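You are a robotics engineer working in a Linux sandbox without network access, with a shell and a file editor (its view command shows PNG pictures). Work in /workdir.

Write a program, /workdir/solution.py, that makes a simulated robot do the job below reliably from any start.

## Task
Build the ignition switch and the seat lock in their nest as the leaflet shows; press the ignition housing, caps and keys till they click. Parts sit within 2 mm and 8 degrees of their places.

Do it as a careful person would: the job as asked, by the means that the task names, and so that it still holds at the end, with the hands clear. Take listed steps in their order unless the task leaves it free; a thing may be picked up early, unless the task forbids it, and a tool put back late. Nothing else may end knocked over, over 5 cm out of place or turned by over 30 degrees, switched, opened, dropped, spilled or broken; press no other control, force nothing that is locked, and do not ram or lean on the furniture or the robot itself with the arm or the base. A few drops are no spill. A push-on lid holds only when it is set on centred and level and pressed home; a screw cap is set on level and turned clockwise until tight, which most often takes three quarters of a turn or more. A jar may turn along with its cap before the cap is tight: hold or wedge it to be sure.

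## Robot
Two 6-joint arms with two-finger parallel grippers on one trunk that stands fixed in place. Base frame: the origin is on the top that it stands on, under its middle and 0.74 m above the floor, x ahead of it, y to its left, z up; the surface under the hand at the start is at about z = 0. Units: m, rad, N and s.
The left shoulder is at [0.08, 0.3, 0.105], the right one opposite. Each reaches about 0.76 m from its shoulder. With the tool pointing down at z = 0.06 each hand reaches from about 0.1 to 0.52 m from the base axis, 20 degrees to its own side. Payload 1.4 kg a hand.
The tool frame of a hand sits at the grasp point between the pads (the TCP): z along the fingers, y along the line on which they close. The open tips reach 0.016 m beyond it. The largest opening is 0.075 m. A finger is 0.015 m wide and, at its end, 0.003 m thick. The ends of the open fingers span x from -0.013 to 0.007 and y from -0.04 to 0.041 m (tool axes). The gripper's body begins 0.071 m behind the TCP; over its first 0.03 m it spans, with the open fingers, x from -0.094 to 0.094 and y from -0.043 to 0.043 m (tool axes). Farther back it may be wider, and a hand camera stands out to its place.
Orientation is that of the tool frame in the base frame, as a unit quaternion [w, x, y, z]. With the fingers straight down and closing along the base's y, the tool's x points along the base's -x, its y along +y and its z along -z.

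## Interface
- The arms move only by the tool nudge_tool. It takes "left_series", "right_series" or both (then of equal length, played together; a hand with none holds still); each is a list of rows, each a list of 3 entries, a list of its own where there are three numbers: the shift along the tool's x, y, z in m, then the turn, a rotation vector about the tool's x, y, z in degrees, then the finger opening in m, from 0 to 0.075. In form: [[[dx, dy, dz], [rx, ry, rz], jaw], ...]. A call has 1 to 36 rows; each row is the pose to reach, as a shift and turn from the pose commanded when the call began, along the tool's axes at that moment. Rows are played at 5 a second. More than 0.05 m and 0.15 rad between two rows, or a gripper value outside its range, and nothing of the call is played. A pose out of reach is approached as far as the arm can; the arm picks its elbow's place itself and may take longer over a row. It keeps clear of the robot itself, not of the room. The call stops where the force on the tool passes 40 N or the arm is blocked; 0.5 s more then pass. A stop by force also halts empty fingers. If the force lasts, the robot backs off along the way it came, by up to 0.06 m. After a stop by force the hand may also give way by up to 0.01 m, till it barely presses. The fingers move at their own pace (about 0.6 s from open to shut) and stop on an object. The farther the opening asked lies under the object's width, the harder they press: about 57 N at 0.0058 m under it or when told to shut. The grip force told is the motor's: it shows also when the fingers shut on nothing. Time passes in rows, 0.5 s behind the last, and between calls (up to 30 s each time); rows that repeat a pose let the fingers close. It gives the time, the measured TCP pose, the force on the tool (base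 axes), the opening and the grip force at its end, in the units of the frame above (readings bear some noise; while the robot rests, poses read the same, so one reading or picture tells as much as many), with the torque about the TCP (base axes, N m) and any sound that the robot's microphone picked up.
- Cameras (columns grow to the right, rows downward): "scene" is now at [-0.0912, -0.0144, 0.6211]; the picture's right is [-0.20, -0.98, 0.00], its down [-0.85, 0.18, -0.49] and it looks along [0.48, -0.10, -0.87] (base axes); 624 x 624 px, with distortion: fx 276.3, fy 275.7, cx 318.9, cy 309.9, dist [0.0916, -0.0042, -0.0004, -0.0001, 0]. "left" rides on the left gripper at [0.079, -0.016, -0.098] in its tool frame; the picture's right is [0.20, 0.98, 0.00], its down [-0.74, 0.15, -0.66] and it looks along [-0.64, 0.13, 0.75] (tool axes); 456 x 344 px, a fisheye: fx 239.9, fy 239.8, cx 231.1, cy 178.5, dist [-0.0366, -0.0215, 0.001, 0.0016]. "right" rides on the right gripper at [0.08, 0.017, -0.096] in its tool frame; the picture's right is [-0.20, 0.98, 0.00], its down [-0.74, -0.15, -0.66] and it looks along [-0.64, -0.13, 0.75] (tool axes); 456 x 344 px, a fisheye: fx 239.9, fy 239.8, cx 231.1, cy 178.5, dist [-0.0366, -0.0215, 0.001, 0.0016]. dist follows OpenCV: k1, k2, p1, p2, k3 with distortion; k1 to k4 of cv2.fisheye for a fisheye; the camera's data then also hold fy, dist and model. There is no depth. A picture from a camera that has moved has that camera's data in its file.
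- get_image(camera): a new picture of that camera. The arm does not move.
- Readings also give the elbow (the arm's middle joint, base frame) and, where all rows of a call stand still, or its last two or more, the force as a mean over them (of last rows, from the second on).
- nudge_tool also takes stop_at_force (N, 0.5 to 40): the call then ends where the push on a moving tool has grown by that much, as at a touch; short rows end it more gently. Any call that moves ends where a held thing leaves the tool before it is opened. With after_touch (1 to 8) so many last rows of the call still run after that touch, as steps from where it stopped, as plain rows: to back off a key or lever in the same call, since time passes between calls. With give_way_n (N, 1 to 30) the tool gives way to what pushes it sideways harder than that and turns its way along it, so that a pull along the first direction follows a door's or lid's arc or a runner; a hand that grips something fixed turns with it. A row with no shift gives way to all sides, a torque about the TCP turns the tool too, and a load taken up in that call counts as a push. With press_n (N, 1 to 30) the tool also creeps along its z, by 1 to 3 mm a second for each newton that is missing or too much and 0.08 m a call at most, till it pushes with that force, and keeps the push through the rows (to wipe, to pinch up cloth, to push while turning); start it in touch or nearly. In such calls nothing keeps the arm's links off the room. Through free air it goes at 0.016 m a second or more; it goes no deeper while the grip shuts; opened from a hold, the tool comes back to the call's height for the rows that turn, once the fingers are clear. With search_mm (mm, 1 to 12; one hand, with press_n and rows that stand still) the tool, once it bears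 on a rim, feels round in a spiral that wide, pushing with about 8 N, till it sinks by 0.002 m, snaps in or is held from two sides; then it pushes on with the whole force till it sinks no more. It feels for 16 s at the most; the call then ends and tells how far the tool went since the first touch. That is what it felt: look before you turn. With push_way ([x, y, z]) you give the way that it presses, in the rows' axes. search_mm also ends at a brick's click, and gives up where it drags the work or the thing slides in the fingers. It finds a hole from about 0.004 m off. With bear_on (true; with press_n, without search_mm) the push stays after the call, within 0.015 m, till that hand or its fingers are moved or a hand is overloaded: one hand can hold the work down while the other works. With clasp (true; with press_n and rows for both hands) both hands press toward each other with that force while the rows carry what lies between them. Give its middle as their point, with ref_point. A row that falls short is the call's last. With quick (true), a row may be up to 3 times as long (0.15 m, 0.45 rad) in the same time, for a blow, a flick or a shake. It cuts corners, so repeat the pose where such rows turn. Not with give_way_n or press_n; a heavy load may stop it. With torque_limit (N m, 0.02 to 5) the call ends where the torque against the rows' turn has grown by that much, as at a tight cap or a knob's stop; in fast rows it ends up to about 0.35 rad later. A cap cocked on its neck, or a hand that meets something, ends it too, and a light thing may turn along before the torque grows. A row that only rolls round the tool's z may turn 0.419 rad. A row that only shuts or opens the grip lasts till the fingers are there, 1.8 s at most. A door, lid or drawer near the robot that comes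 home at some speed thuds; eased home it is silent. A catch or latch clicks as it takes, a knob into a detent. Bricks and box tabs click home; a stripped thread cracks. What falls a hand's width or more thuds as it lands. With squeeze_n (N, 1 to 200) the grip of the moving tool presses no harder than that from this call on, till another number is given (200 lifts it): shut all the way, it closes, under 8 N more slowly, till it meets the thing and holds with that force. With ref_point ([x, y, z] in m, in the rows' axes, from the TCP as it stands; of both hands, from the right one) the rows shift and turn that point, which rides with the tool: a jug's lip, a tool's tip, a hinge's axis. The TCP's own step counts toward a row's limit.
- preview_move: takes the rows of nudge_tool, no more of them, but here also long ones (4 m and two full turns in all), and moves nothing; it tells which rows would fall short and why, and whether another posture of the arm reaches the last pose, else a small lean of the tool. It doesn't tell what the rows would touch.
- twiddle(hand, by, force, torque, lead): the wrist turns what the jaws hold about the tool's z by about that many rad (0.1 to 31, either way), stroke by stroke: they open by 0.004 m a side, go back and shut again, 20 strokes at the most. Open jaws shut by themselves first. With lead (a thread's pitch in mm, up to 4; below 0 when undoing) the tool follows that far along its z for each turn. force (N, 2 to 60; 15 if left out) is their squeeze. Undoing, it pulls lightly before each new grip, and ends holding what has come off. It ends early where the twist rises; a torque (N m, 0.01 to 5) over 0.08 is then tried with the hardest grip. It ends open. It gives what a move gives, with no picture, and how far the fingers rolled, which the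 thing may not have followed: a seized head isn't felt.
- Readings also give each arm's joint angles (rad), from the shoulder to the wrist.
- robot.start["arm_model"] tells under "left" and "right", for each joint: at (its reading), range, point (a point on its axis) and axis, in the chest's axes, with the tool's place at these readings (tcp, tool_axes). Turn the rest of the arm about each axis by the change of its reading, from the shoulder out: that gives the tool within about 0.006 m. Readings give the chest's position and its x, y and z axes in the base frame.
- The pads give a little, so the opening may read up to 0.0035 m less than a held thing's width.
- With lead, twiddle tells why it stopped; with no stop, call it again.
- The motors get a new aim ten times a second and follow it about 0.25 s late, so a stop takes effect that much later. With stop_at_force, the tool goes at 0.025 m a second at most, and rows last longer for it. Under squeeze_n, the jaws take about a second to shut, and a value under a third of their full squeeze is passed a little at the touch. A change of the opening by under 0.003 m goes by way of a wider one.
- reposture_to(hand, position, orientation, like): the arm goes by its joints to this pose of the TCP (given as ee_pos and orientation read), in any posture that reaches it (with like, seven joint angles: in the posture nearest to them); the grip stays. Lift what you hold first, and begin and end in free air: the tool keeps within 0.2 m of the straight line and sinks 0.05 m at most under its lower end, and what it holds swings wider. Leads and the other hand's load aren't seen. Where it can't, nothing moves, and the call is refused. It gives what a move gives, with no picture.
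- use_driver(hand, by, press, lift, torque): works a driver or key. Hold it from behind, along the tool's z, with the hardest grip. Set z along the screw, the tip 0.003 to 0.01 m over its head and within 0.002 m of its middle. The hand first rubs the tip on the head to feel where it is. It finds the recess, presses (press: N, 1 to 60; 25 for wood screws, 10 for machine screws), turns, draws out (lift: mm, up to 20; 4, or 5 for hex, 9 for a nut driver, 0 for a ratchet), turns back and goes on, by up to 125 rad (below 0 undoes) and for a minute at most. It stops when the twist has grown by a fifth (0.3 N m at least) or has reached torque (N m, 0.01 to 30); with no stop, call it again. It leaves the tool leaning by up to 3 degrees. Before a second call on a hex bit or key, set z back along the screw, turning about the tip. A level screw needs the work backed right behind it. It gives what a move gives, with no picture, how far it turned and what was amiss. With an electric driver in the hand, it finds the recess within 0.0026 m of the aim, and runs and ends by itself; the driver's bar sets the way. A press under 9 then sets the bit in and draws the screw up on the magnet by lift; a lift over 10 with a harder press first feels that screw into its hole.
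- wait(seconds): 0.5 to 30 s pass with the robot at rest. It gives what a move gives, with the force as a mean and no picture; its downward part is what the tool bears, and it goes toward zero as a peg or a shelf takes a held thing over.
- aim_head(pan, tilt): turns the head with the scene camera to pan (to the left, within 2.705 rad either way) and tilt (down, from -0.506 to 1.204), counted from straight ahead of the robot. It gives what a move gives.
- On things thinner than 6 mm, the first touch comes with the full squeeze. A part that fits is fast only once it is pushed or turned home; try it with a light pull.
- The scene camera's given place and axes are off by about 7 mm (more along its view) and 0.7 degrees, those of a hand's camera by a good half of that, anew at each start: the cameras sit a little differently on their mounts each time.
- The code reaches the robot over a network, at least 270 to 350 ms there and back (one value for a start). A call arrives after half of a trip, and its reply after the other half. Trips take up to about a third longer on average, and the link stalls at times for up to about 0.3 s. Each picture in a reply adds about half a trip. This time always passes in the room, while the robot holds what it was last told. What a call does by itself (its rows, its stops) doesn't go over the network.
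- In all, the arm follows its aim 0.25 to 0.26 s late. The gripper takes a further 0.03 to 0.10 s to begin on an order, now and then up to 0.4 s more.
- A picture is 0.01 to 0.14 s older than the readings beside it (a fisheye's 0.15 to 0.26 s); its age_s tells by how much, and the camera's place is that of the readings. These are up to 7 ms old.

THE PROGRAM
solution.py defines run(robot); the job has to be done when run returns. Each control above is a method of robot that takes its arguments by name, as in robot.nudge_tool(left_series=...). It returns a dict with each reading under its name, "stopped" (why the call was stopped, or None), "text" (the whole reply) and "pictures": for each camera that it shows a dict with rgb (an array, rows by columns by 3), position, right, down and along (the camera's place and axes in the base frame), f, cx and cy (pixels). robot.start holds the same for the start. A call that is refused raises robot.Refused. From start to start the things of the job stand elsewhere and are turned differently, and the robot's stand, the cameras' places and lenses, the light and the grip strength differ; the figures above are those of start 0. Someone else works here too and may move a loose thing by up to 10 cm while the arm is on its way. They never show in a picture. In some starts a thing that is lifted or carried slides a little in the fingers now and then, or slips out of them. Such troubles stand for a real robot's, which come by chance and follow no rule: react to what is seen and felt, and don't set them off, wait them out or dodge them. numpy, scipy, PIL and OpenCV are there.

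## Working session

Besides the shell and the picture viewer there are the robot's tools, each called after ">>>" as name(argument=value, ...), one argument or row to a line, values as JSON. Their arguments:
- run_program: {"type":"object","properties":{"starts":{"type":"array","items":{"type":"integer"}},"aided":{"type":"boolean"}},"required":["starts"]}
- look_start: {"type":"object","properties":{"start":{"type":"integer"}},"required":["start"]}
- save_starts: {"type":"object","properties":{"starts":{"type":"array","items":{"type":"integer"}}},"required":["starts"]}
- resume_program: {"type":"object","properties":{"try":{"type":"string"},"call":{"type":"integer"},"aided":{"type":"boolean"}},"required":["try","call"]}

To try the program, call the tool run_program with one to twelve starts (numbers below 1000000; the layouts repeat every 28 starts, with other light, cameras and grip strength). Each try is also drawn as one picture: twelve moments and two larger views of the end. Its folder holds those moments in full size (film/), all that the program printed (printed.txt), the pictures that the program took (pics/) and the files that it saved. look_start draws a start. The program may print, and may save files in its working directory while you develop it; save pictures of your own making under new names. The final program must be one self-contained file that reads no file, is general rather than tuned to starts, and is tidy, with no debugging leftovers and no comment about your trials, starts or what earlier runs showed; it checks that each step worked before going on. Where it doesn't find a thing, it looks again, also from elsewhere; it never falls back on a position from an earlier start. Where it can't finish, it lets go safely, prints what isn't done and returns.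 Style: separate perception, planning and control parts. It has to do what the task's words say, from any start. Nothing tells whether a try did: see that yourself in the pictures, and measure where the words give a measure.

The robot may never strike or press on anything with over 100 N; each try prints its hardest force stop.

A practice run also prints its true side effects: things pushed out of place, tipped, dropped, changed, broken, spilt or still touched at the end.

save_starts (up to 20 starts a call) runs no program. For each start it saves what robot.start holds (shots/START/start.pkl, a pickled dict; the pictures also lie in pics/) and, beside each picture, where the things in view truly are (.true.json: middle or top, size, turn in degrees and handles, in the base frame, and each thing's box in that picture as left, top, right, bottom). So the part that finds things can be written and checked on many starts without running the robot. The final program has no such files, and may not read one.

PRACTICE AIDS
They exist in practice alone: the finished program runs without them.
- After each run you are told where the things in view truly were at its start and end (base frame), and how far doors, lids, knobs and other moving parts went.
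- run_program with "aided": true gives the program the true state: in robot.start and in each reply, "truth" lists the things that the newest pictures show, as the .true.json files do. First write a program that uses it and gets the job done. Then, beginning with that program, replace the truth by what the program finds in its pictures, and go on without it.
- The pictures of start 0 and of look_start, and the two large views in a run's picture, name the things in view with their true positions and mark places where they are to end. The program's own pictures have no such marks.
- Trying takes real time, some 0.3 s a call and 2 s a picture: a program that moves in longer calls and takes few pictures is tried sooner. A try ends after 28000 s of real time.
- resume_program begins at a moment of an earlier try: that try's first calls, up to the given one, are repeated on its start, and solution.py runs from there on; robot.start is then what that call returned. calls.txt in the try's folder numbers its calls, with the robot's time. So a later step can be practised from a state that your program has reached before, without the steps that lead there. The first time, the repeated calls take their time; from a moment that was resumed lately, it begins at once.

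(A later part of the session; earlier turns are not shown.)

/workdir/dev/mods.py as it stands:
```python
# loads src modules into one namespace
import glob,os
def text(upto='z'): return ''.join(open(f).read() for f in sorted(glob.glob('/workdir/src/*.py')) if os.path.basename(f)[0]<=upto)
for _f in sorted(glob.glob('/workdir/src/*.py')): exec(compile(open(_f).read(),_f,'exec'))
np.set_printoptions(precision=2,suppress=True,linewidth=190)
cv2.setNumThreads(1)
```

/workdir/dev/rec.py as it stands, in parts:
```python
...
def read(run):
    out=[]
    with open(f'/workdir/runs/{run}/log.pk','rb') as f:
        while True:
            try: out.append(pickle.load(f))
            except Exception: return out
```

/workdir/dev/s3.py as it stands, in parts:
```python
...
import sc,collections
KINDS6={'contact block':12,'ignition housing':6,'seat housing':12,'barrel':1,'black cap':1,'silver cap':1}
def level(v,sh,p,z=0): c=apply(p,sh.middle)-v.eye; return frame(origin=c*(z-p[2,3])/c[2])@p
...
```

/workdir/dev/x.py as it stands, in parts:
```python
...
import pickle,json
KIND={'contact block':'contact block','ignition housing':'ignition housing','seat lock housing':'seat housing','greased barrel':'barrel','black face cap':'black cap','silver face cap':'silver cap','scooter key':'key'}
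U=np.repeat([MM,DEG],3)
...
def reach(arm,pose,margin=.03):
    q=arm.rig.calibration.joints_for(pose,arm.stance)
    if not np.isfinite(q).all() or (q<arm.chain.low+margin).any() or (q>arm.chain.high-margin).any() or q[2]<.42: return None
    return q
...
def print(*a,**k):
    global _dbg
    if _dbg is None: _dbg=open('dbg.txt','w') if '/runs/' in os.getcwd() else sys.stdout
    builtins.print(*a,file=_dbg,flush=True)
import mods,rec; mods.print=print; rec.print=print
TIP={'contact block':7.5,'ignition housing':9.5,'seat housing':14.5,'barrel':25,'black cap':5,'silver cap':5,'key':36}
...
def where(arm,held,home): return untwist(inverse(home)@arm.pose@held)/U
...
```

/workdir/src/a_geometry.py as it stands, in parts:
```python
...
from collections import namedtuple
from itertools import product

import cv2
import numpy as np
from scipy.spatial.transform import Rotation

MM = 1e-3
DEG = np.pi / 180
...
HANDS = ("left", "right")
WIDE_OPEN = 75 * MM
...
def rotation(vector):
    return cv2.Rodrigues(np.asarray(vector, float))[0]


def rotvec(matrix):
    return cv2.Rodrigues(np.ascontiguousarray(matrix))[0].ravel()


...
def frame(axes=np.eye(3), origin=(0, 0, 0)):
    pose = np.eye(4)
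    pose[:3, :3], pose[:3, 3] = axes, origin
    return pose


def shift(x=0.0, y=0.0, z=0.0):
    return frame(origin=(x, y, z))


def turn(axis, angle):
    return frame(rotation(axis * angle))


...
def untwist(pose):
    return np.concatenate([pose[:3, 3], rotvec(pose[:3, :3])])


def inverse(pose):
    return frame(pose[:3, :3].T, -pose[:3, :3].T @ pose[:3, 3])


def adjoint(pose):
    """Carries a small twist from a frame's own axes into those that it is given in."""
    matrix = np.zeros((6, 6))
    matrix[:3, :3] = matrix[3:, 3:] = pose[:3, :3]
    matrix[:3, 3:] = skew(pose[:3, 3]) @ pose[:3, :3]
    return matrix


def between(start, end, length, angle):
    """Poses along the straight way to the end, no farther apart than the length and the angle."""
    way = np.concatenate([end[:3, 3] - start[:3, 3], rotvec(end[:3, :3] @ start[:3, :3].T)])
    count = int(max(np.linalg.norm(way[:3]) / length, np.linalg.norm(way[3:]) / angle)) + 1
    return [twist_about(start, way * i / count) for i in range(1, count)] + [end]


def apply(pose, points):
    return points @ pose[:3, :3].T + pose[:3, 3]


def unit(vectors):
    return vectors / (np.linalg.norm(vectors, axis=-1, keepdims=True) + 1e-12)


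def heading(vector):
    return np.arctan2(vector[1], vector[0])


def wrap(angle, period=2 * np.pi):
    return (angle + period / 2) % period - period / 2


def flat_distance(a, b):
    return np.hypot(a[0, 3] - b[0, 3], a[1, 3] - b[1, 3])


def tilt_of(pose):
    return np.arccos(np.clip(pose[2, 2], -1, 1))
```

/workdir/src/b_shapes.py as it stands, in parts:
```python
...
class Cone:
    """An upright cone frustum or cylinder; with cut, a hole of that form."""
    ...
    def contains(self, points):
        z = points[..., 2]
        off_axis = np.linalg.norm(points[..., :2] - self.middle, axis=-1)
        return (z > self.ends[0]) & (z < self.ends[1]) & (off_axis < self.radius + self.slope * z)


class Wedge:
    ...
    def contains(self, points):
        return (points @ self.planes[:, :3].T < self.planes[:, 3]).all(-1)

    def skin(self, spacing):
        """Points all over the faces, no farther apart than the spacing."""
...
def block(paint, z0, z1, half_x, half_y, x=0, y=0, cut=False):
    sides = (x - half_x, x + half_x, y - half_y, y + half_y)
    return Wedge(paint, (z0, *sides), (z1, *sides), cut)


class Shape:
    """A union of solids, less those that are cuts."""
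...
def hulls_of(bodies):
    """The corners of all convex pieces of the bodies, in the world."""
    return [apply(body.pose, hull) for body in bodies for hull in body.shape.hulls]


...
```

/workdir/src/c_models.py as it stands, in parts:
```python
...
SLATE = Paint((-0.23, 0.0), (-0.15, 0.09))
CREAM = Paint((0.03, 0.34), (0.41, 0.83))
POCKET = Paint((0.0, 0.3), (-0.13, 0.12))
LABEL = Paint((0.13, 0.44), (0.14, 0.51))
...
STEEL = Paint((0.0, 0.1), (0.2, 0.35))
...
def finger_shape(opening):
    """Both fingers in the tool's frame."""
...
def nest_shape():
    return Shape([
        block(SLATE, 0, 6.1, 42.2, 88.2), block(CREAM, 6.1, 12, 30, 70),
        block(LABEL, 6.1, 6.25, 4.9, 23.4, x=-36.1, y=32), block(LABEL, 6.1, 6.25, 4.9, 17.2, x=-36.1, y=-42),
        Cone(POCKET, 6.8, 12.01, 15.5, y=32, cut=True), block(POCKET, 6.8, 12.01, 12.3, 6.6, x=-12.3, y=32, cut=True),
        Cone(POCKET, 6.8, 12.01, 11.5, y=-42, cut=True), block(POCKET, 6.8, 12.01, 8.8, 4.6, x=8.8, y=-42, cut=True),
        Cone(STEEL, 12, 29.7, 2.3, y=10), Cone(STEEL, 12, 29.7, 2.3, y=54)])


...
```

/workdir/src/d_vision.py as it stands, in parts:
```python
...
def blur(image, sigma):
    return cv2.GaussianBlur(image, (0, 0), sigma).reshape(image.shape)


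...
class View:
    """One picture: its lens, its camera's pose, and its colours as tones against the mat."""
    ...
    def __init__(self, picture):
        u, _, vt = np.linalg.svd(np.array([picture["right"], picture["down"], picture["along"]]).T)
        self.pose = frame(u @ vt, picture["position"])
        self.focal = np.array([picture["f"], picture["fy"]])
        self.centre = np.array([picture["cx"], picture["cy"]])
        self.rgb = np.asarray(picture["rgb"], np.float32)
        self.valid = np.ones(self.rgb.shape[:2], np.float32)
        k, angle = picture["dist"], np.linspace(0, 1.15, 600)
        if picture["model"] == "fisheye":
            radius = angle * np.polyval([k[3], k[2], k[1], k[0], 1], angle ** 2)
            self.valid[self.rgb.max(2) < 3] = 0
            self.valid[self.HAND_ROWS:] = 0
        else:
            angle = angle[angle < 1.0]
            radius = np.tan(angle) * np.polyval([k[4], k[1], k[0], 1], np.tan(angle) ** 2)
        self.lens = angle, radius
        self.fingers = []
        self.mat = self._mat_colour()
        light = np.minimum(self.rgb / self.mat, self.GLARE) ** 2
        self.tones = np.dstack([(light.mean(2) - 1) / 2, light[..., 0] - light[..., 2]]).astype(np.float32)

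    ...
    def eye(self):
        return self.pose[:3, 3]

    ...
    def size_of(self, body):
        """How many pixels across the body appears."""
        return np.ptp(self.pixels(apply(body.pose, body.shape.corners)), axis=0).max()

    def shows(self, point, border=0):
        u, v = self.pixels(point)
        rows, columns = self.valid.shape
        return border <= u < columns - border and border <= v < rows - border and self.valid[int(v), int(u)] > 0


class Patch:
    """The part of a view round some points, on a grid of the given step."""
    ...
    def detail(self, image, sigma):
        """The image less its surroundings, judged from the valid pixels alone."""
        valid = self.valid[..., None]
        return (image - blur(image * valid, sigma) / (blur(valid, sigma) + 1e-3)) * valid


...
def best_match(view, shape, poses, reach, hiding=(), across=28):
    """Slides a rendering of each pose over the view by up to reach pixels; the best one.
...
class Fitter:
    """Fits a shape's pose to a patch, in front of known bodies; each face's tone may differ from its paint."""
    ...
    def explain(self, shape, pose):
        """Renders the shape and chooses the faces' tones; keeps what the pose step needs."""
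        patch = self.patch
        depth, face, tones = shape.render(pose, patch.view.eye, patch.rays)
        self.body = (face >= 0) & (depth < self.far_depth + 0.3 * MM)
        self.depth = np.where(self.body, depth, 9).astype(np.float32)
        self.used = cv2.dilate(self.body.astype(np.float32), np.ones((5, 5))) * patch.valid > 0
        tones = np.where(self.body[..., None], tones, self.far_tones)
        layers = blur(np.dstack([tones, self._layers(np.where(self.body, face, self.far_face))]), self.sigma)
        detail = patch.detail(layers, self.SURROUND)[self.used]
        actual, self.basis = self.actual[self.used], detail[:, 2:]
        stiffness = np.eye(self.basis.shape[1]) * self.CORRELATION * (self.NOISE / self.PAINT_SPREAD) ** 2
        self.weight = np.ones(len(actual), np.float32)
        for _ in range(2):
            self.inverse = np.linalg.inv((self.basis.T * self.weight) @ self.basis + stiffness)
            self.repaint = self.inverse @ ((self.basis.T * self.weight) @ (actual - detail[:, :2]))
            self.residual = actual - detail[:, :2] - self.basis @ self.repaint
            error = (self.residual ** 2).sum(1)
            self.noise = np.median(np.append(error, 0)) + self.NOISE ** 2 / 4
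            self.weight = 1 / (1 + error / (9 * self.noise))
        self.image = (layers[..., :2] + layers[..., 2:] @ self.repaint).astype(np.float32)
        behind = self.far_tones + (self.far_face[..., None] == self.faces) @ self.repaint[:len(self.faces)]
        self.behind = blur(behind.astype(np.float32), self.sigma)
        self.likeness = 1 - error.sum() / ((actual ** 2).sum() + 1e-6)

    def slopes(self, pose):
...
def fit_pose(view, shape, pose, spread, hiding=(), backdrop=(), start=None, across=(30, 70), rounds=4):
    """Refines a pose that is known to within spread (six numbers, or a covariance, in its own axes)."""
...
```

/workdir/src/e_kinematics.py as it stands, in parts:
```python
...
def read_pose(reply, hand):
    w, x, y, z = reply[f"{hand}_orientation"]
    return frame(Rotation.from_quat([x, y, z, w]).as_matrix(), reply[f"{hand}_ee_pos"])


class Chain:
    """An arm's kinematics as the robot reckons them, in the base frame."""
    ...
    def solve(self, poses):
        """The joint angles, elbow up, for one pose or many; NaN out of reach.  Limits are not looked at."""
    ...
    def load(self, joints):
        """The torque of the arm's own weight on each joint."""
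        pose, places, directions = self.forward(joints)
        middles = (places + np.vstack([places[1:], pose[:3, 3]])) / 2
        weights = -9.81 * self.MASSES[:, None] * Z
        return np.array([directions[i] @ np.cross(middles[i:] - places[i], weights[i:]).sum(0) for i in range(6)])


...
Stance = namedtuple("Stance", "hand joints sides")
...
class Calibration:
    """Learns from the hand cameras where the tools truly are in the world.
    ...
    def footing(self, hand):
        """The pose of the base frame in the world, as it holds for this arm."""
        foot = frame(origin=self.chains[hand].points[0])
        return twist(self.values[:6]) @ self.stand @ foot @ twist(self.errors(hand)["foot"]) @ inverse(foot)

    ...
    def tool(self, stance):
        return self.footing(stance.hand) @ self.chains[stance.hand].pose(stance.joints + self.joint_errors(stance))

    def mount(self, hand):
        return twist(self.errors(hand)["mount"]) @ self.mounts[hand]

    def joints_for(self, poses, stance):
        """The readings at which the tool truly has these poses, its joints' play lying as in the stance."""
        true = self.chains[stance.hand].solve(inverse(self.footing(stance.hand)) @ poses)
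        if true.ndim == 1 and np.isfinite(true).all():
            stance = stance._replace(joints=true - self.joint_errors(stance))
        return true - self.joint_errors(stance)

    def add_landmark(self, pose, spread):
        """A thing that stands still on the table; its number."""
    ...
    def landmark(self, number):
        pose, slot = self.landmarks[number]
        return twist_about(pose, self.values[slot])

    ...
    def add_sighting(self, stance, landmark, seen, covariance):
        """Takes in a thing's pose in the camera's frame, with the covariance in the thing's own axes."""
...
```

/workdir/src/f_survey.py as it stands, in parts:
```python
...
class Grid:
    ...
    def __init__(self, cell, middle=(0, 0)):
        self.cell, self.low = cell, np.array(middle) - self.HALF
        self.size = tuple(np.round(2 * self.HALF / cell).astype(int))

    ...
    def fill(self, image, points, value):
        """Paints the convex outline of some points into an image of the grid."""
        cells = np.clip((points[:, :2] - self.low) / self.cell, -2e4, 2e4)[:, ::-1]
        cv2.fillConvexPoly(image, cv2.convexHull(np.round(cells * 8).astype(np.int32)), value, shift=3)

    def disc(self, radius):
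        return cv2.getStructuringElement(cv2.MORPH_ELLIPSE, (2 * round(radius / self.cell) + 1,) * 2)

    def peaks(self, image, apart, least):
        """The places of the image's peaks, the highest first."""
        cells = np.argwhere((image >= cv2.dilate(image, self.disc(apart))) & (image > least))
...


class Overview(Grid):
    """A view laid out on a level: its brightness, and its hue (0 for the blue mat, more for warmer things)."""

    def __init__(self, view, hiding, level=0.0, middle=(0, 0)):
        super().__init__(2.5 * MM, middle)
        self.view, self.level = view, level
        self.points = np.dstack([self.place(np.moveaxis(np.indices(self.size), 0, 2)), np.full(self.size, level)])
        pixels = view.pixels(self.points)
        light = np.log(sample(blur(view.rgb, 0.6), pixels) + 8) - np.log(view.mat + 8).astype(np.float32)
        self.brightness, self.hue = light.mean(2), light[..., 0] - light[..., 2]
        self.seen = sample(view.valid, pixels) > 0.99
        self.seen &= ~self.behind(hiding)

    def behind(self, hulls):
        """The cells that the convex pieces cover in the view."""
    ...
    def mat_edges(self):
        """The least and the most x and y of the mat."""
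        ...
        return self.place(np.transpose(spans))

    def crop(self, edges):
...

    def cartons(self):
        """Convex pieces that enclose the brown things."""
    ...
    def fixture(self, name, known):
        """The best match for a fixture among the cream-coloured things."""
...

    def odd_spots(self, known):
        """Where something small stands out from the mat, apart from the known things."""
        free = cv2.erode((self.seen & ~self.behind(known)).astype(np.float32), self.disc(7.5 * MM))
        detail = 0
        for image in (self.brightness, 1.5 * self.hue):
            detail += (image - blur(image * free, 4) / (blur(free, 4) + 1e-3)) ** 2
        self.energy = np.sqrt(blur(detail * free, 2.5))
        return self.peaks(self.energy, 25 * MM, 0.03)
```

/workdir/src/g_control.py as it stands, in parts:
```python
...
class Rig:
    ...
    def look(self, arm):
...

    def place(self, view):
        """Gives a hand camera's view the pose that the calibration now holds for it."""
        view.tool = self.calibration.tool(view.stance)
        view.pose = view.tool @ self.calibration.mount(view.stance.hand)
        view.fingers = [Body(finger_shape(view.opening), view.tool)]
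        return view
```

```bash
cd /workdir/dev; cat old.py sc.py s1.py; cat cam.py | head -60; ls ../runs; python - <<'E'
import rec,collections
for run in ['011_start2','011_start3']:
    try: L=rec.read(run)
    except Exception as e: print(e); continue
    for n,k,r in L:
        if r.get('heard') or r.get('stopped'): print(n,{a:b for a,b in k.items() if 'series' not in a and a!='push_way'},repr(r.get('heard')),r.get('stopped'))
E
```

```text
# calibrated views of the naive runs 010/011
from x import *
import glob,cam,rec
from geom import overlay
def views(run):
    L=rec.read(run); f=max(glob.glob(f'/workdir/runs/{run}/[so]?.pkl'),key=os.path.getmtime); D=pickle.load(open(f,'rb'))
    class R: start=L[0][2]
    rig=Rig(R); C=rig.calibration; C.__dict__.update(D['C']); out=[]
    for i,(n,kw,r) in enumerate(L[1:],1):
        if n=='get_image':
            h=kw['camera']; v=View(r['pictures'][h]); v.stance=rig.arms[h].stance; v.opening=rig.arms[h].opening; rig.place(v); v.i=i; v.run=run
            v.true=[(KIND[t['name']],C.stand@axis_of(t),t['tilt']) for t in r.get('truth',[]) if t['name'] in KIND]; out.append(v)
        else:
            rig.reply=r
            for a in rig.arms.values(): a.note(r)
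    return out
from mods import *
import pickle,json,cam
def start(s): return pickle.load(open(f'/workdir/shots/{s}/start.pkl','rb'))
def things(s): return json.load(open(f'/workdir/shots/{s%28}/pics/000_scene.true.json'))['things']
def nest_true(s):
    key=max([t['centre'] for t in things(s) if t['name']=='scooter key'],key=lambda c:c[1]); return shift(key[0]-.035,key[1]+.229,0)
from sc import *
import time
ims=[]
for s in range(28):
    t0=time.time(); S=start(s); v=View(S['pictures']['scene']); arms=[h for k in HANDS for c in [Chain(S,k)] for h in c.hulls(c.rest)]+[rod(np.zeros(3),np.array([-.15,0,.55]),.055)]
    o=Overview(v,arms,middle=(.3,0)); o.crop(o.mat_edges()); lf=o.leaflet(); known=hulls_of([Body(SHAPES['leaflet'],lf.pose)]); out={}
    for n in ('nest','barrel stand','full key holder'):
        m=o.fixture(n,known); p=m.pose.copy(); c=apply(p,SHAPES[n].middle)-v.eye; p=frame(origin=-c*p[2,3]/c[2])@p
        f=fit_pose(v,SHAPES[n],p,[.01,.01,.0005,.002,.002,.1],across=(40,80)); out[n]=(m.score,f.likeness,f.pose); known+=hulls_of([Body(SHAPES[n],f.pose)])
    N=out['nest'][2]; Nt=nest_true(s); L=[t for t in things(s) if t['name']=='leaflet'][0]; Lt=inverse(Nt)@shift(*L['centre'][:2])@turn(Z,(L['yaw']+90)*DEG)@shift(x=-.0965)
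    e=lambda T:np.round([T[0,3]/MM,T[1,3]/MM,heading(T[:3,0])/DEG]).astype(int)
    v.pose=inverse(N)@v.pose; mv=lambda H:[apply(inverse(N),h) for h in H]; o=Overview(v,mv(arms)); E=o.mat_edges()
    print(s,'leaf %.2f'%lf.score,e(inverse(Lt)@inverse(N)@lf.pose),*['| %.2f %.2f %s'%(a,b,e(inverse(Nt if n=='nest' else N)@p)) for n,(a,b,p) in out.items()],(E.ravel()/MM).astype(int),'%.1fs'%(time.time()-t0))
import numpy as np, cv2, pickle
def project(pic,P,R=None,c=None):
    R=np.array([pic['right'],pic['down'],pic['along']]).T if R is None else R; c=pic['position'] if c is None else c
    X=(np.asarray(P,float)-c)@R; return proj_cam(pic,X)
def proj_cam(pic,X):
    k=pic['dist']; r=np.hypot(X[...,0],X[...,1])+1e-12
    if pic['model']=='fisheye':
        t=np.arctan2(r,X[...,2]); t2=t*t; s=t*(1+t2*(k[0]+t2*(k[1]+t2*(k[2]+t2*k[3]))))/r
        x,y=X[...,0]*s,X[...,1]*s
    else:
        a,b=X[...,0]/X[...,2],X[...,1]/X[...,2]; r2=a*a+b*b; s=1+r2*(k[0]+r2*(k[1]+r2*k[4]))
        x=a*s+2*k[2]*a*b+k[3]*(r2+2*a*a); y=b*s+k[2]*(r2+2*b*b)+2*k[3]*a*b
    return np.stack([pic['f']*x+pic['cx'],pic['fy']*y+pic['cy']],-1)
def virtual(pic,T,half=0.03,n=400,up=(0,0,1)):
    """pinhole view aimed at T, upright"""
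    c=pic['position']; z=np.array(T)-c; D=np.linalg.norm(z); z/=D; x=np.cross(z,up); x/=np.linalg.norm(x); y=np.cross(z,x)
    g=np.linspace(-half,half,n); u,v=np.meshgrid(g,g); P=np.array(T)+u[...,None]*x+v[...,None]*y
    uv=project(pic,P).astype(np.float32)
    return cv2.remap(pic['rgb'],uv[...,0],uv[...,1],cv2.INTER_CUBIC)
def gam(im,g=0.7): return (255*(im/255.)**g).astype(np.uint8)
def sheet(ims,cols,f='/tmp/a.png',labels=None):
    ims=[np.ascontiguousarray(i) for i in ims]
    if labels:
        for i,l in zip(ims,labels): cv2.putText(i,str(l),(3,14),0,.45,(255,255,0))
    while len(ims)%cols: ims.append(np.zeros_like(ims[0]))
    cv2.imwrite(f,np.vstack([np.hstack(ims[i:i+cols]) for i in range(0,len(ims),cols)])[...,::-1])
def pics(run):
    return [(r,k,p) for r in pickle.load(open(f'/workdir/runs/{run}/log.pkl','rb')) for k,p in r['pictures'].items()]
def ortho(pic,c,z,half=(.06,.11),res=.00025,R=None,pos=None,grid=0):
    xs=np.arange(half[0],-half[0],-res); ys=np.arange(half[1],-half[1],-res)
    X,Y=np.meshgrid(xs,ys,indexing='ij'); P=np.stack([X+c[0],Y+c[1],X*0+z],-1)
    uv=project(pic,P,R,pos).astype(np.float32); im=cv2.remap(pic['rgb'],uv[...,0],uv[...,1],cv2.INTER_CUBIC)
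    if grid:
        for v in np.arange(-20,21)*grid:
            i=int(round((half[0]-v)/res)); j=int(round((half[1]-v)/res)); col=(255,0,0) if v==0 else (255,255,0)
            if 0<=i<im.shape[0]: im[i,::4]=col
            if 0<=j<im.shape[1]: im[::4,j]=col
    return im
003_start1
004_start0
005_start0
005_start1
006_start12
006_start20
006_start4
006_start6
007_start0
007_start11
007_start20
007_start6
008_start10
008_start14
008_start15
008_start18
008_start2
008_start3
008_start5
008_start8
009_start0
009_start2
009_start3
010_start10
010_start2
010_start3
010_start8
011_start15
011_start24
011_start4
011_start7
[Errno 2] No such file or directory: '/workdir/runs/011_start2/log.pk'
[Errno 2] No such file or directory: '/workdir/runs/011_start3/log.pk'
```

```bash
cd /workdir/dev; python - <<'E'
import rec,collections
for run in ['011_start15','011_start7','010_start2']:
    L=rec.read(run)
    for n,k,r in L:
        if r.get('heard') or r.get('stopped'): print(n,{a:b for a,b in k.items() if 'series' not in a and a!='push_way'},repr(r.get('heard')),r.get('stopped'),r.get('the left tool went since the first touch',r.get('the right tool went since the first touch')))
print(L[0][2].keys()); print(L[5][2].keys()); print(L[0][2]['arm_model']['left']['range'])
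E
cat geom.py | sed -n 1,200p | grep -n "def overlay" -A22
```

```text
nudge_tool {} None stopped in row 8 (left hand): the held thing left the tool; the commanded pose is now the measured one None
nudge_tool {} None stopped in row 3 (left hand): the force on the tool passed its limit at 41 N (the readings are from after the stop); the commanded pose is now the measured one None
nudge_tool {} None stopped in row 1 (left hand): the held thing left the tool; the commanded pose is now the measured one None
nudge_tool {'press_n': 12, 'search_mm': 4} 'snap' stopped in row 2 (right hand): it sank and bears again, or is held from two sides; the commanded pose is now the measured one [0.0009, 0.001, -0.0264]
nudge_tool {'press_n': 12, 'search_mm': 4} None stopped in row 2 (right hand): it sank and bears again, or is held from two sides; the commanded pose is now the measured one [-0.0117, -0.0019, -0.0162]
nudge_tool {'press_n': 25} 'snap' stopped in row 12 (right hand): the force on the tool passed its limit at 40 N (the readings are from after the stop); the commanded pose is now the measured one None
nudge_tool {'press_n': 12, 'search_mm': 4} None stopped in row 2 (right hand): it sank and bears again, or is held from two sides; the commanded pose is now the measured one [-0.0003, 0.0033, -0.02]
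dict_keys(['stopped', 'text', 'clock', 'left_ee_pos', 'left_orientation', 'left_force', 'left_wrist_torque', 'left_opening', 'left_grasp_force', 'left_joint angles', 'left_elbow', 'right_ee_pos', 'right_orientation', 'right_force', 'right_wrist_torque', 'right_opening', 'right_grasp_force', 'right_joint angles', 'right_elbow', 'chest position', 'chest axes', 'head pan, tilt', 'truth', 'pictures', 'arm_model'])
dict_keys(['stopped', 'text', 'taken', 'truth', 'pictures'])
[[-2.58309, 3.01942], [-1.53589, 2.05949], [0.0, 0.0], [0.03491, 3.05433], [-1.53589, 1.53589], [0.03491, 3.10669], [-2.05949, 2.05949]]
88:def overlay(v,shape,pose,size=300,both=False,pad=8):
89-    uv=v.pixels(apply(pose,shape.corners)); c=(uv.min(0)+uv.max(0))/2; h=np.ptp(uv,axis=0).max()/2+pad; g=np.linspace(-h,h,size); grid=np.dstack(np.meshgrid(g,g))+c
90-    im=cam.gam(np.clip(cv2.remap(v.rgb,grid.astype(np.float32),None,cv2.INTER_CUBIC),0,255),.75); d,f,t=shape.render(pose,v.eye,v.rays(grid).astype(np.float32))
91-    e=np.zeros(f.shape,bool); e[1:]|=f[1:]!=f[:-1]; e[:,1:]|=f[:,1:]!=f[:,:-1]; e&=(np.add.outer(np.arange(size),np.arange(size))%6<3); o=im.copy(); o[e]=(255,40,40)
92-    return np.vstack([im,o]) if both else o
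```

```bash
cd /workdir/src; git -C /workdir status >/dev/null 2>&1 || (cd /workdir && git init -q . 2>/dev/null); cp -r /workdir/src /workdir/dev/src_ctx3; mv g_control.py i_control.py
python - <<'E'
import re
def sub(f,a,b):
    s=open(f).read(); assert s.count(a)==1,(f,a,s.count(a)); open(f,'w').write(s.replace(a,b))
sub('d_vision.py',"""        self.likeness = 1 - error.sum() / ((actual ** 2).sum() + 1e-6)
""","""        bare = actual - patch.detail(self.behind, self.SURROUND)[self.used]
        self.likeness = 1 - (error.sum() + 1e-6) / ((bare ** 2).sum() + 1e-6)

    def gain(self, shape, pose):
        \"\"\"The share of all the patch's detail that the shape explains, less the cost of repainting it.\"\"\"
        self.explain(shape, pose)
        repainting = (self.repaint ** 2).sum() * self.CORRELATION * (self.NOISE / self.PAINT_SPREAD) ** 2
        explained = (self.actual[self.used] ** 2).sum() - (self.residual ** 2).sum() - repainting
        return explained / ((self.actual ** 2).sum() + 1e-6)
""")
sub('d_vision.py',"""        self.fingers = []
""","""        self.fingers, self.robot = [], []
""")
sub('f_survey.py',"""        self.energy = np.sqrt(blur(detail * free, 2.5))
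        return self.peaks(self.energy, 25 * MM, 0.03)
""","""        return self.peaks(np.sqrt(blur(detail * free, 2.5)), 25 * MM, 0.09)
""")
sub('f_survey.py',"def __init__(self, view, hiding, level=0.0, middle=(0, 0)):","def __init__(self, view, level=0.0, middle=(0, 0)):")
sub('f_survey.py',"self.seen &= ~self.behind(hiding)","self.seen &= ~self.behind(view.robot)")
sub('c_models.py',"Cone(POCKET, 6.8, 12.01, 15.5, y=32, cut=True), block(POCKET, 6.8,","Cone(POCKET, 6.15, 12.01, 15.5, y=32, cut=True), block(POCKET, 6.15,")
sub('c_models.py',"Cone(POCKET, 6.8, 12.01, 11.5, y=-42, cut=True), block(POCKET, 6.8,","Cone(POCKET, 6.15, 12.01, 11.5, y=-42, cut=True), block(POCKET, 6.15,")
E
cd ../dev; cat > n1.py <<'E'
# nest fit with old vs new pocket floor
from old import *
import mods
for floor in (6.15,6.8):
    sh=Shape([block(SLATE, 0, 6.1, 42.2, 88.2), block(CREAM, 6.1, 12, 30, 70),
        block(LABEL, 6.1, 6.25, 4.9, 23.4, x=-36.1, y=32), block(LABEL, 6.1, 6.25, 4.9, 17.2, x=-36.1, y=-42),
        Cone(POCKET, floor, 12.01, 15.5, y=32, cut=True), block(POCKET, floor, 12.01, 12.3, 6.6, x=-12.3, y=32, cut=True),
        Cone(POCKET, floor, 12.01, 11.5, y=-42, cut=True), block(POCKET, floor, 12.01, 8.8, 4.6, x=8.8, y=-42, cut=True),
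        Cone(STEEL, 12, 29.7, 2.3, y=10), Cone(STEEL, 12, 29.7, 2.3, y=54)])
    R=[]
    for v in V[:10]:
        f=fit_pose(v,sh,np.eye(4),[.002]*3+[.02]*3,v.fingers,across=(80,160)); R.append([f.likeness,*untwist(f.pose)/U])
    builtins.print(floor,np.mean(R,0),np.std(R,0))
E
sed -i 's/^import mods$/V=views("011_start4")/' n1.py; OMP_NUM_THREADS=1 python n1.py
```

```text
6.15 [ 0.8775 -0.0558  0.0149  0.0537  0.0845 -0.061   0.0118] [0.0276 0.324  0.2489 0.1364 0.131  0.1866 0.0387]
6.8 [ 0.8774 -0.0691  0.0084  0.0867  0.0828 -0.0558  0.0025] [0.0277 0.3245 0.2539 0.1268 0.125  0.1899 0.0431]
```

```bash
cd /workdir/src; cat > g_bench.py <<'E'


# ======================================================================== perception: the parts

STOCK = {"contact block": 1, "ignition housing": 1, "seat housing": 1, "barrel": 2,
         "black cap": 1, "silver cap": 1, "key": 2}
ROUND = 24
SYMMETRY = {"contact block": 1, "ignition housing": 2, "seat housing": 1, "barrel": 2,
            "black cap": ROUND, "silver cap": ROUND, "key": 2}


def spreads(*numbers):
    """Three shifts in millimetres and three turns in degrees."""
    return np.array(numbers) * np.repeat([MM, DEG], 3)


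def lowest(shape, pose):
    return apply(pose, shape.corners)[:, 2].min()


def resting(shape, attitude, spot):
    """The pose in which the shape rests on the mat in this attitude, its middle over the spot."""
    pose = attitude @ shift(*-shape.middle)
    return shift(*spot, -lowest(shape, pose)) @ pose


def attitudes(kind, fallen):
    """The ways in which a part may rest: for each, the part at all its headings."""
    shape, count = SHAPES[kind], max(1, 12 // SYMMETRY[kind])
    upright = [turn(Z, k * 30 * DEG) for k in range(count if kind != "barrel" else 1)]
    ways = [upright] if kind != "key" else []
    if fallen:
        rolls = [turn(X, 90 * DEG) @ turn(Z, k * 30 * DEG) for k in range(-1, count + 1)]
        heights = [resting(shape, roll, (0, 0))[2, 3] for roll in rolls]
        stable = [rolls[k] for k in range(1, count + 1) if heights[k] <= min(heights[k - 1], heights[k + 1]) + 1e-5]
        ways += [[turn(Z, k * 20 * DEG) @ roll for k in range(18)] for roll in stable[::1 + len(stable) // 4]]
        if shape.high[2] < 30 * MM:
            ways.append([pose @ turn(X, np.pi) for pose in upright])
    return ways


def along_ray(view, shape, pose, height=0.0):
    """The pose moved toward the camera or away, till the shape's lowest point is at this height."""
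    ray = apply(pose, shape.middle) - view.eye
    return frame(origin=ray * (height - lowest(shape, pose)) / min(ray[2], -1e-3)) @ pose


def fit_part(view, kind, pose, pivot, spread, hiding, backdrop=(), starts=(None,), across=(40, 80)):
    """The best fit of a part that may be shifted along the pivot's axes, and turned about them, by the spread."""
    carry = adjoint(inverse(pose) @ pivot)
    covariance = carry * spread ** 2 @ carry.T
    if SYMMETRY[kind] == ROUND:
        covariance[5] = covariance[:, 5] = 0
        covariance[5, 5] = 1e-8
    fits = [fit_pose(view, SHAPES[kind], pose, covariance, hiding, backdrop, start, across) for start in starts]
    return max(fits, key=lambda fit: fit.likeness)


def turned(kind, pose, degrees):
    """Where fits should start: a barrel shows its heading by little more than its slot."""
    return [pose @ turn(Z, angle * DEG) for angle in (degrees if kind == "barrel" else [0])]


def classify(view, spot, candidates, hiding):
    """For each kind, how well it matches what lies at a spot on the mat, and in which pose.

    The candidates are pairs of a kind and its attitudes.
    """
    pixel = np.linalg.norm(view.eye - (*spot, 0)) / view.focal[0]
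    fits = []
    for kind, way in candidates:
        shape = SHAPES[kind]
        match = best_match(view, shape, [resting(shape, attitude, spot) for attitude in way], 25 * MM / pixel, hiding)
        pose = along_ray(view, shape, match.pose)
        rocking = 6 if abs(pose[2, 2]) < 0.5 else 0.5
        fits.append((kind, fit_part(view, kind, pose, frame(origin=apply(pose, shape.middle)),
                                    spreads(4, 4, 2, rocking, rocking, 17), hiding, across=(30, 60))))
    step = max(0.7, MM / pixel)
    corners = np.vstack([apply(fit.pose, SHAPES[kind].corners) for kind, fit in fits])
    judge = Fitter(Patch(view, corners, 7 * step, step, hiding))
    matches = {}
    for kind, fit in fits:
        shape = SHAPES[kind]
        painted = best_match(view, shape, [fit.pose], 1.5, hiding, view.size_of(Body(shape, fit.pose)) / max(0.8, step))
        score = 0.4 * fit.likeness + 0.2 * painted.score + 0.4 * judge.gain(shape, fit.pose)
        score += 0.06 * (kind == "silver cap")      # it mirrors the room, which no model shows
        if fit.visible > 0.4 and score > matches.get(kind, Match(-1, None)).score:
            matches[kind] = Match(score, fit.pose)
    return matches


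class Part:
    """A loose thing, on the mat or in a fixture, with its match for each kind."""

    def __init__(self, matches, fixture=None):
        self.matches, self.fixture = matches, fixture
        self.kind = max(matches, key=lambda kind: matches[kind].score)

    @property
    def pose(self):
        return self.matches[self.kind].pose

    @pose.setter
    def pose(self, pose):
        self.matches[self.kind] = self.matches[self.kind]._replace(pose=pose)

    @property
    def body(self):
        return Body(SHAPES[self.kind], self.pose)

    @property
    def spot(self):
        return apply(self.pose, self.body.shape.middle)[:2]


# ======================================================================== perception: the bench

class Bench:
    """What stands where."""

    KEY_SLOTS = [shift(y=y * MM, z=5.7 * MM) for y in (-21, 21)]
    LEAST_SCORE = 0.42

    def __init__(self, calibration):
        self.calibration = calibration
        self.fixtures = {"nest": Body(SHAPES["nest"], np.eye(4))}
        self.landmarks = {"nest": calibration.add_landmark(np.eye(4), np.full(6, 1e-6))}
        self.edges = np.zeros((2, 2))
        self.cartons = []
        self.built, self.parts = [], []
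        self.stock = dict(STOCK)
        self.dropped = set()                # kinds that may lie in any attitude
        self.spots, self.blanks = [], []    # odd spots yet to be examined, and those that were no part

    # ---- what is known

    def bodies(self, but=None):
        return list(self.fixtures.values()) + self.built + [part.body for part in self.parts if part is not but]

    def near(self, pose, but=None):
        return [body for body in self.bodies(but) if flat_distance(body.pose, pose) < 0.12]

    def hulls(self, but=None):
        return hulls_of(self.bodies(but)) + self.cartons

    def assigned(self):
        """The parts that best make up what is still to be built in."""
        wanted = [kind for kind, count in self.stock.items() for _ in range(count)]
        scores = np.zeros((len(self.parts), len(wanted)))
        for row, part in zip(scores, self.parts):
            least = max(self.LEAST_SCORE, max(match.score for match in part.matches.values()) - 0.12)
            row[:] = [part.matches[kind].score if kind in part.matches else 0 for kind in wanted]
            row[row < least] = 0
        pairs = [(i, j) for i, j in zip(*linear_sum_assignment(-scores)) if scores[i, j]]
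        for i, j in pairs:
            self.parts[i].kind = wanted[j]
        return [self.parts[i] for i, _ in pairs]

    def parts_of(self, kind):
        return [part for part in self.assigned() if part.kind == kind]

    def add_part(self, kind, pose, fixture):
        self.parts.append(Part({kind: Match(1, pose)}, fixture))

    def add_built(self, kind, pose):
        self.built.append(Body(SHAPES[kind], pose))
        self.stock[kind] -= 1

    def expect(self, kind, spot):
        """Notes that a part should have come to rest about here, in whatever attitude."""
        self.dropped.add(kind)
        self.blanks.clear()
        self.spots.append(spot)

    # ---- from the scene camera

    @staticmethod
    def find_fixture(overview, name, known):
        match = overview.fixture(name, known)
        if match.score < 0.5:
            return None
        pose = along_ray(overview.view, SHAPES[name], match.pose)
        pose = fit_pose(overview.view, SHAPES[name], pose, spreads(10, 10, 0.5, 0.1, 0.1, 6), across=(40, 80)).pose
        return shift(*pose[:2, 3]) @ turn(Z, heading(pose[:, 0]))

    @classmethod
    def find_nest(cls, view):
        overview = Overview(view, middle=(0.3, 0))
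        leaflet = overview.crop(overview.mat_edges()).leaflet()
        return cls.find_fixture(overview, "nest", hulls_of([Body(SHAPES["leaflet"], leaflet.pose)]))

    def survey(self, view):
        overview = Overview(view)
        edges = overview.mat_edges()
        self.edges = np.array([np.minimum(self.edges[0], edges[0]), np.maximum(self.edges[1], edges[1])])
        leaflet = overview.crop(self.edges).leaflet()
        if leaflet.score > 0.6:
            self.fixtures["leaflet"] = Body(SHAPES["leaflet"], leaflet.pose)
        self.cartons = overview.cartons()
        if "barrel stand" not in self.fixtures:
            pose = self.find_fixture(overview, "barrel stand", self.hulls())
            if pose is not None:
                self.fixtures["barrel stand"] = Body(SHAPES["barrel stand"], pose)
        if "key holder" not in self.fixtures:
            pose = self.find_fixture(overview, "full key holder", self.hulls())
            if pose is not None:
                self.fixtures["key holder"] = Body(SHAPES["key holder"], pose)
                self.landmarks["key holder"] = self.calibration.add_landmark(pose, spreads(8, 8, 0.3, 0.1, 0.1, 4))
                for slot in self.KEY_SLOTS:
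                    self.add_part("key", pose @ slot, "key holder")
        self.note_spots(view, np.zeros(2), 1.0)

    # ---- from the hand cameras: things on the mat

    def note_spots(self, view, middle, radius):
        for spot in Overview(view, level=10 * MM).crop(self.edges).odd_spots(self.hulls()):
            apart = [np.linalg.norm(spot - other) for other in self.spots + self.blanks]
            if np.linalg.norm(spot - middle) < radius and min(apart, default=1) > 30 * MM:
                self.spots.append(spot)

    def in_clear_view(self, view, spot):
        room = Body(Shape([Cone(BLACK, 0, 30, 25)]), shift(*spot))
        return (np.linalg.norm(view.eye - room.pose[:3, 3]) < 0.3 and view.shows(room.pose[:3, 3], 50) and
                Patch(view, apply(room.pose, room.shape.corners), 0, 2, view.fingers + self.bodies()).valid.mean() > 0.85)

    def examine(self, view, spot):
        """Settles what lies at a spot; the part, if it is one."""
        candidates = [(kind, way) for kind, count in self.stock.items() if count
                      for way in attitudes(kind, kind in self.dropped)]
        matches = classify(view, spot, candidates, view.fingers + self.bodies()) if candidates else {}
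        self.spots = [other for other in self.spots if other is not spot]
        if max((match.score for match in matches.values()), default=0) < self.LEAST_SCORE:
            self.blanks.append(spot)
            return None
        part = Part(matches)
        self.spots = [other for other in self.spots if np.linalg.norm(other - part.spot) > 30 * MM]
        self.parts.append(part)
        return part

    def look_round(self, view, spot):
        """Examines the odd spots in clear view: all round if a part is missing, else near the spot."""
        missing = len(self.assigned()) < sum(self.stock.values())
        self.note_spots(view, spot, 0.16 if missing else 0.1)
        for other in list(self.spots):
            if any(other is left for left in self.spots) and self.in_clear_view(view, other):
                self.examine(view, other)

    def review(self, view, part):
        """Takes a second look at a part and its surroundings; it may have been moved."""
        if part.fixture:
            self.pinpoint(view, part)
        else:
            self.parts.remove(part)
            again = self.examine(view, part.spot)
            if again and np.linalg.norm(again.spot - part.spot) < 10 * MM:
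                for kind in again.matches.keys() & part.matches.keys():
                    score = 0.6 * again.matches[kind].score + 0.4 * part.matches[kind].score
                    again.matches[kind] = again.matches[kind]._replace(score=score)
        self.look_round(view, part.spot)

    def pinpoint(self, view, part):
        """Refines a part's pose from close by; forgets the part if it is not there."""
        if part.fixture:
            self.sight_fixture(view, part.fixture)
        others, loose = self.near(part.pose, but=part), part.fixture is None
        rocking = 4 if abs(part.pose[2, 2]) < 0.9 else 0.5
        spread = spreads(2.5, 2.5, 1, rocking, rocking, 8) if loose else spreads(0.5, 0.4, 0.5, 1.5, 1.5, 3)
        pivot = frame(origin=apply(part.pose, part.body.shape.middle))
        starts = [part.pose]
        if loose:
            match = best_match(view, part.body.shape, turned(part.kind, part.pose, range(-75, 91, 15)), 8,
                               view.fingers + others, across=60)
            starts = turned(part.kind, along_ray(view, part.body.shape, match.pose, lowest(*part.body)), [0])
        fit = fit_part(view, part.kind, starts[0], pivot, spread, view.fingers + others * loose, others * (not loose))
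        if fit.likeness < 0.35:
            self.parts.remove(part)
            self.spots.append(part.spot)
            return False
        part.pose = fit.pose
        return True

    # ---- from the hand cameras: the calibration

    def sight_fingers(self, view):
        """Learns how the camera sits on the hand, from the wide open fingers."""
        view = copy(view)
        view.pose, view.valid = self.calibration.mount(view.stance.hand), view.valid.copy()
        view.valid[215:] = 0
        shape = finger_shape(view.opening)
        start = best_match(view, shape, [np.eye(4)], 15, across=80).pose
        fit = fit_pose(view, shape, np.eye(4), spreads(4, 4, 4, 0.3, 0.3, 0.3), start=start, across=(60, 130, 260))
        if fit.likeness > 0.45:
            covariance = 4 * np.linalg.inv(fit.information + 1e3 * np.eye(6)) + np.diag(spreads(.3, .3, .3, .2, .2, .2) ** 2)
            self.calibration.add_sighting(view.stance, None, inverse(view.pose) @ fit.pose, covariance)

    def sight_fixture(self, view, name, hiding=()):
        """Sharpens the calibration, and with it the view's pose, by a fixture; whether it was made out."""
        (shape, pose), number = self.fixtures[name], self.landmarks[name]
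        self.calibration.place(view)
        doubt = self.calibration.doubt(view.stance, number)
        hiding = [*view.fingers, *hiding, *(body for body in self.near(pose) if body.shape is not shape)]
        start, across = None, (80, 160)
        if np.diag(doubt)[:3].max() > (1.5 * MM) ** 2:
            start = best_match(view, shape, [pose @ turn(Z, yaw * DEG) for yaw in (-4, 0, 4)], 45, hiding, across=50).pose
            across = (40, 80, 160)
        spread = 9 * doubt + np.diag(spreads(1, 1, 1, 0.6, 0.6, 0.6) ** 2)
        fit = fit_pose(view, shape, pose, spread, hiding, start=start, across=across)
        if fit.likeness < 0.55:
            return False
        covariance = 4 * np.linalg.inv(fit.information + 100 * np.eye(6)) + np.diag(spreads(.05, .05, .05, .03, .03, .03) ** 2)
        self.calibration.add_sighting(view.stance, number, inverse(view.pose) @ fit.pose, covariance)
        self.calibration.place(view)
        self.fixtures[name] = Body(shape, self.calibration.landmark(number))
        for part in self.parts:
            if part.fixture == name:
                part.pose = self.fixtures[name].pose @ inverse(pose) @ part.pose
        return True

    # ---- from the hand cameras: a part on its way

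    def in_hand(self, view, kind, held, spread):
        """The pose in the tool of a part that was held so, to within the spread, unless it has slid."""
        pose, pads = view.tool @ held, view.tool @ shift(z=12 * MM)
        backdrop = self.near(pose)
        steady = fit_part(view, kind, pose, pads, spread, view.fingers, backdrop, turned(kind, pose, (0, -12, 12)))
        tipped = [pads @ turn(Y, angle * DEG) @ inverse(pads) @ steady.pose for angle in (-7, 0, 7)]
        start = best_match(view, SHAPES[kind], tipped, 14, view.fingers, across=40).pose
        slid = fit_part(view, kind, pose, pads, spreads(4, 0.6, 4, 1, 7, 6), view.fingers, backdrop, [start])
        return inverse(view.tool) @ (slid if slid.likeness > steady.likeness + 0.04 else steady).pose

    def in_nest(self, view, kind, pose):
        """The fit of a part that was let go at this pose in the nest."""
        shape = SHAPES[kind]
        self.sight_fixture(view, "nest", [Body(shape, pose)])
        poses = [shift(z=-z * MM) @ start for z in (0, 3) for start in turned(kind, pose, range(-75, 91, 15))]
        pose = best_match(view, shape, poses, 2, view.fingers, across=70).pose if kind == "barrel" else pose
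        return fit_part(view, kind, pose, frame(origin=pose[:3, 3]), spreads(0.5, 0.5, 2, 1.5, 1.5, 6),
                        view.fingers, self.near(pose))
E
cat > h_planning.py <<'E'


# ======================================================================== planning: the job

# A part is free of what it goes into when it is depth above its home.
Step = namedtuple("Step", "name kind home depth clicks")
IGNITION, SEAT = 32 * MM, -42 * MM
STEPS = [
    Step("contact block", "contact block", shift(0, IGNITION, 6 * MM), 6 * MM, False),
    Step("ignition housing", "ignition housing", shift(0, IGNITION, 20 * MM), 11 * MM, True),
    Step("seat lock housing", "seat housing", shift(0, SEAT, 6 * MM), 6 * MM, False),
    Step("ignition barrel", "barrel", shift(0, IGNITION, 23 * MM), 26 * MM, False),
    Step("seat lock barrel", "barrel", shift(0, SEAT, 9 * MM), 26 * MM, False),
    Step("black cap", "black cap", shift(0, IGNITION, 43 * MM), 12 * MM, True),
    Step("silver cap", "silver cap", shift(0, SEAT, 30 * MM), 11 * MM, True),
    Step("ignition key", "key", shift(0, IGNITION, 30 * MM), 28 * MM, True),
    Step("seat lock key", "key", shift(0, SEAT, 16 * MM), 28 * MM, True),
]

HOVER = 45 * MM     # the hand comes down on a part, and leaves it, from this height
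SLACK = 12 * MM     # the fingers then stand so much wider than the part


def downward(point, azimuth, lean):
    """A tool pose that points down at the point, leaning so that it looks along the azimuth."""
    return frame(origin=point) @ turn(Z, azimuth) @ turn(Y, np.pi - lean)


# ======================================================================== planning: grips

# The pads close on a part over this width, in these directions (degrees), round a point (x, 0, z) of it.
Hold = namedtuple("Hold", "width azimuths x z")
ALL_ROUND = range(0, 360, 15)
HOLDS = {
    "contact block": [Hold(39, (90, 270), -4.5, 11.5), Hold(30, ALL_ROUND, 0, 11.5)],
    "ignition housing": [Hold(28, ALL_ROUND, 0, 13.5)],
    "seat housing": [Hold(22, ALL_ROUND, 0, 19)],
    "barrel": [Hold(15, ALL_ROUND, 0, 29)],
    "black cap": [Hold(28, ALL_ROUND, 0, 9)],
    "silver cap": [Hold(24, ALL_ROUND, 0, 9)],
    "key": [Hold(6, (0, 180), 0, 40), Hold(22, (90, 270), 0, 41)],
}

# Tool poses in the part's frame, each with a cost.
Grips = namedtuple("Grips", "width poses costs")


@cache
def finger_points(opening):
    """Points on the fingers' ends, and on their shanks."""
    solids = finger_shape(opening).solids
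    return (np.vstack([solid.skin(4 * MM) for solid in solids[2::3]]),
            np.vstack([solid.skin(10 * MM) for solid in solids[0::3] + solids[1::3]]))


@cache
def grips_for(kind, upright):
    """All ways to hold a part; a fallen one is also taken from the side, and with the very tips."""
    leans = range(-40, 41, 10) if upright else (*range(-60, 61, 10), -140, -130, -90, 90, 130, 140, 180)
    found = []
    for hold in HOLDS[kind]:
        width, poses, costs = hold.width * MM, [], []
        tips = finger_points(width + 1.5 * MM)[0]
        for azimuth, lean, overlap in product(hold.azimuths, leans, (4,) if upright else (4, 2, 0, -2)):
            pose = downward(np.array([hold.x, 0, hold.z]) * MM, azimuth * DEG, lean * DEG) @ shift(-MM, 0, (overlap - 16) * MM)
            if not SHAPES[kind].contains(apply(pose @ shift(z=1.5 * MM), tips)).any():
                poses.append(pose)
                costs.append(0.2 * (4 - overlap) + 0.5 * (hold is not HOLDS[kind][0]))
        found.append(Grips(width, np.array(poses), np.array(costs)))
    return found


# A part in a hand: its pose in the tool's frame, and the width between the pads.
Load = namedtuple("Load", "arm kind held width")


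# ======================================================================== planning: room to move

class Terrain(Grid):
    """The height of whatever stands at a place or near it."""

    MARGINS = (2, 6, 12, 24)    # in cells

    def __init__(self, hulls, edges):
        super().__init__(MM)
        height = np.ones(self.size, np.float32)
        self.fill(height, np.array(list(product((-1, edges[1, 0]), edges[:, 1]))), 0)
        for hull in sorted(hulls, key=lambda hull: hull[:, 2].max()):
            self.fill(height, hull, hull[:, 2].max())
        self.heights = {}
        for before, margin in zip((0, *self.MARGINS), self.MARGINS):
            self.heights[margin] = height = cv2.dilate(height, self.disc(2 * MM), iterations=(margin - before) // 2)

    def room(self, poses, points, margin, floor=0.0):
        """For each pose, by how much the points clear all that lies within the margin below them."""
        rooms = [np.zeros(0)]
        for first in range(0, len(poses), 200):
            some = poses[first:first + 200].astype(np.float32)
            world = some[:, :3, :3] @ points.T.astype(np.float32) + some[:, :3, 3:]
            rows, columns = (np.clip((world[:, k] - self.low[k]) / self.cell + 0.5, 0, self.size[k] - 1).astype(int)
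                             for k in range(2))
            rooms.append((world[:, 2] - np.maximum(self.heights[margin][rows, columns], floor)).min(1))
        return np.concatenate(rooms)


class Planner:
    """Weighs poses and ways for the tools among the things on the bench."""

    BODY = np.vstack([solid.skin(18 * MM) for solid in SHAPES["gripper"].solids])

    def __init__(self, bench, arms, shunned=(), but=None):
        self.bench, self.arms, self.shunned = bench, arms, shunned
        self.hulls = bench.hulls(but) + mounting(bench.calibration)
        self.terrains = {}

    def terrain(self, arm):
        """What an arm has to keep clear of while the other one rests."""
        if arm not in self.terrains:
            others = [hull for other in self.arms if other is not arm for hull in other.hulls(other.rest)]
            self.terrains[arm] = Terrain(self.hulls + others, self.bench.edges)
        return self.terrains[arm]

    @staticmethod
    def strain(arm, poses, margin=0.05):
        """The joint angles for tool poses, and how awkward they are; endlessly so out of reach."""
        joints = arm.calibration.joints_for(poses, arm.stance)
        leeway = np.minimum(joints - arm.chain.low, arm.chain.high - joints).min(-1)
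        elbow, roll = joints[..., 2], joints[..., 5]
        strain = 0.15 * roll ** 2 + np.maximum(0.9 - elbow, 0) + 3 * np.maximum(0.2 - leeway, 0)
        return joints, np.where((leeway > margin) & (elbow > 0.42), strain, np.inf)

    def effort(self, arm, poses, width, lift=HOVER, travel=0.0):
        """The cost of coming down to each tool pose with the fingers round a width; endless where that cannot be."""
        joints, cost = self.strain(arm, poses)
        cost = np.where(np.isfinite(self.strain(arm, shift(z=lift) @ poses, 0.02)[1]), cost, np.inf)
        cost += 3 * (1 + poses[:, 2, 2]) ** 0.75 + 20 * poses[:, 2, 1] ** 2
        able = np.flatnonzero(np.isfinite(cost))
        cost[able] += travel * np.minimum(np.linalg.norm(joints[able] - arm.stance.joints, axis=1), 0.5)
        for pose in self.shunned:
            unlike = ((poses[able] - pose)[:, :3] / (0.5, 0.5, 0.5, 0.03)) ** 2
            cost[able] += 2 * np.exp(-unlike.sum((1, 2)))
        tips, shanks = finger_points(width + SLACK)
        tips = np.vstack([tips, finger_points(width)[0]])
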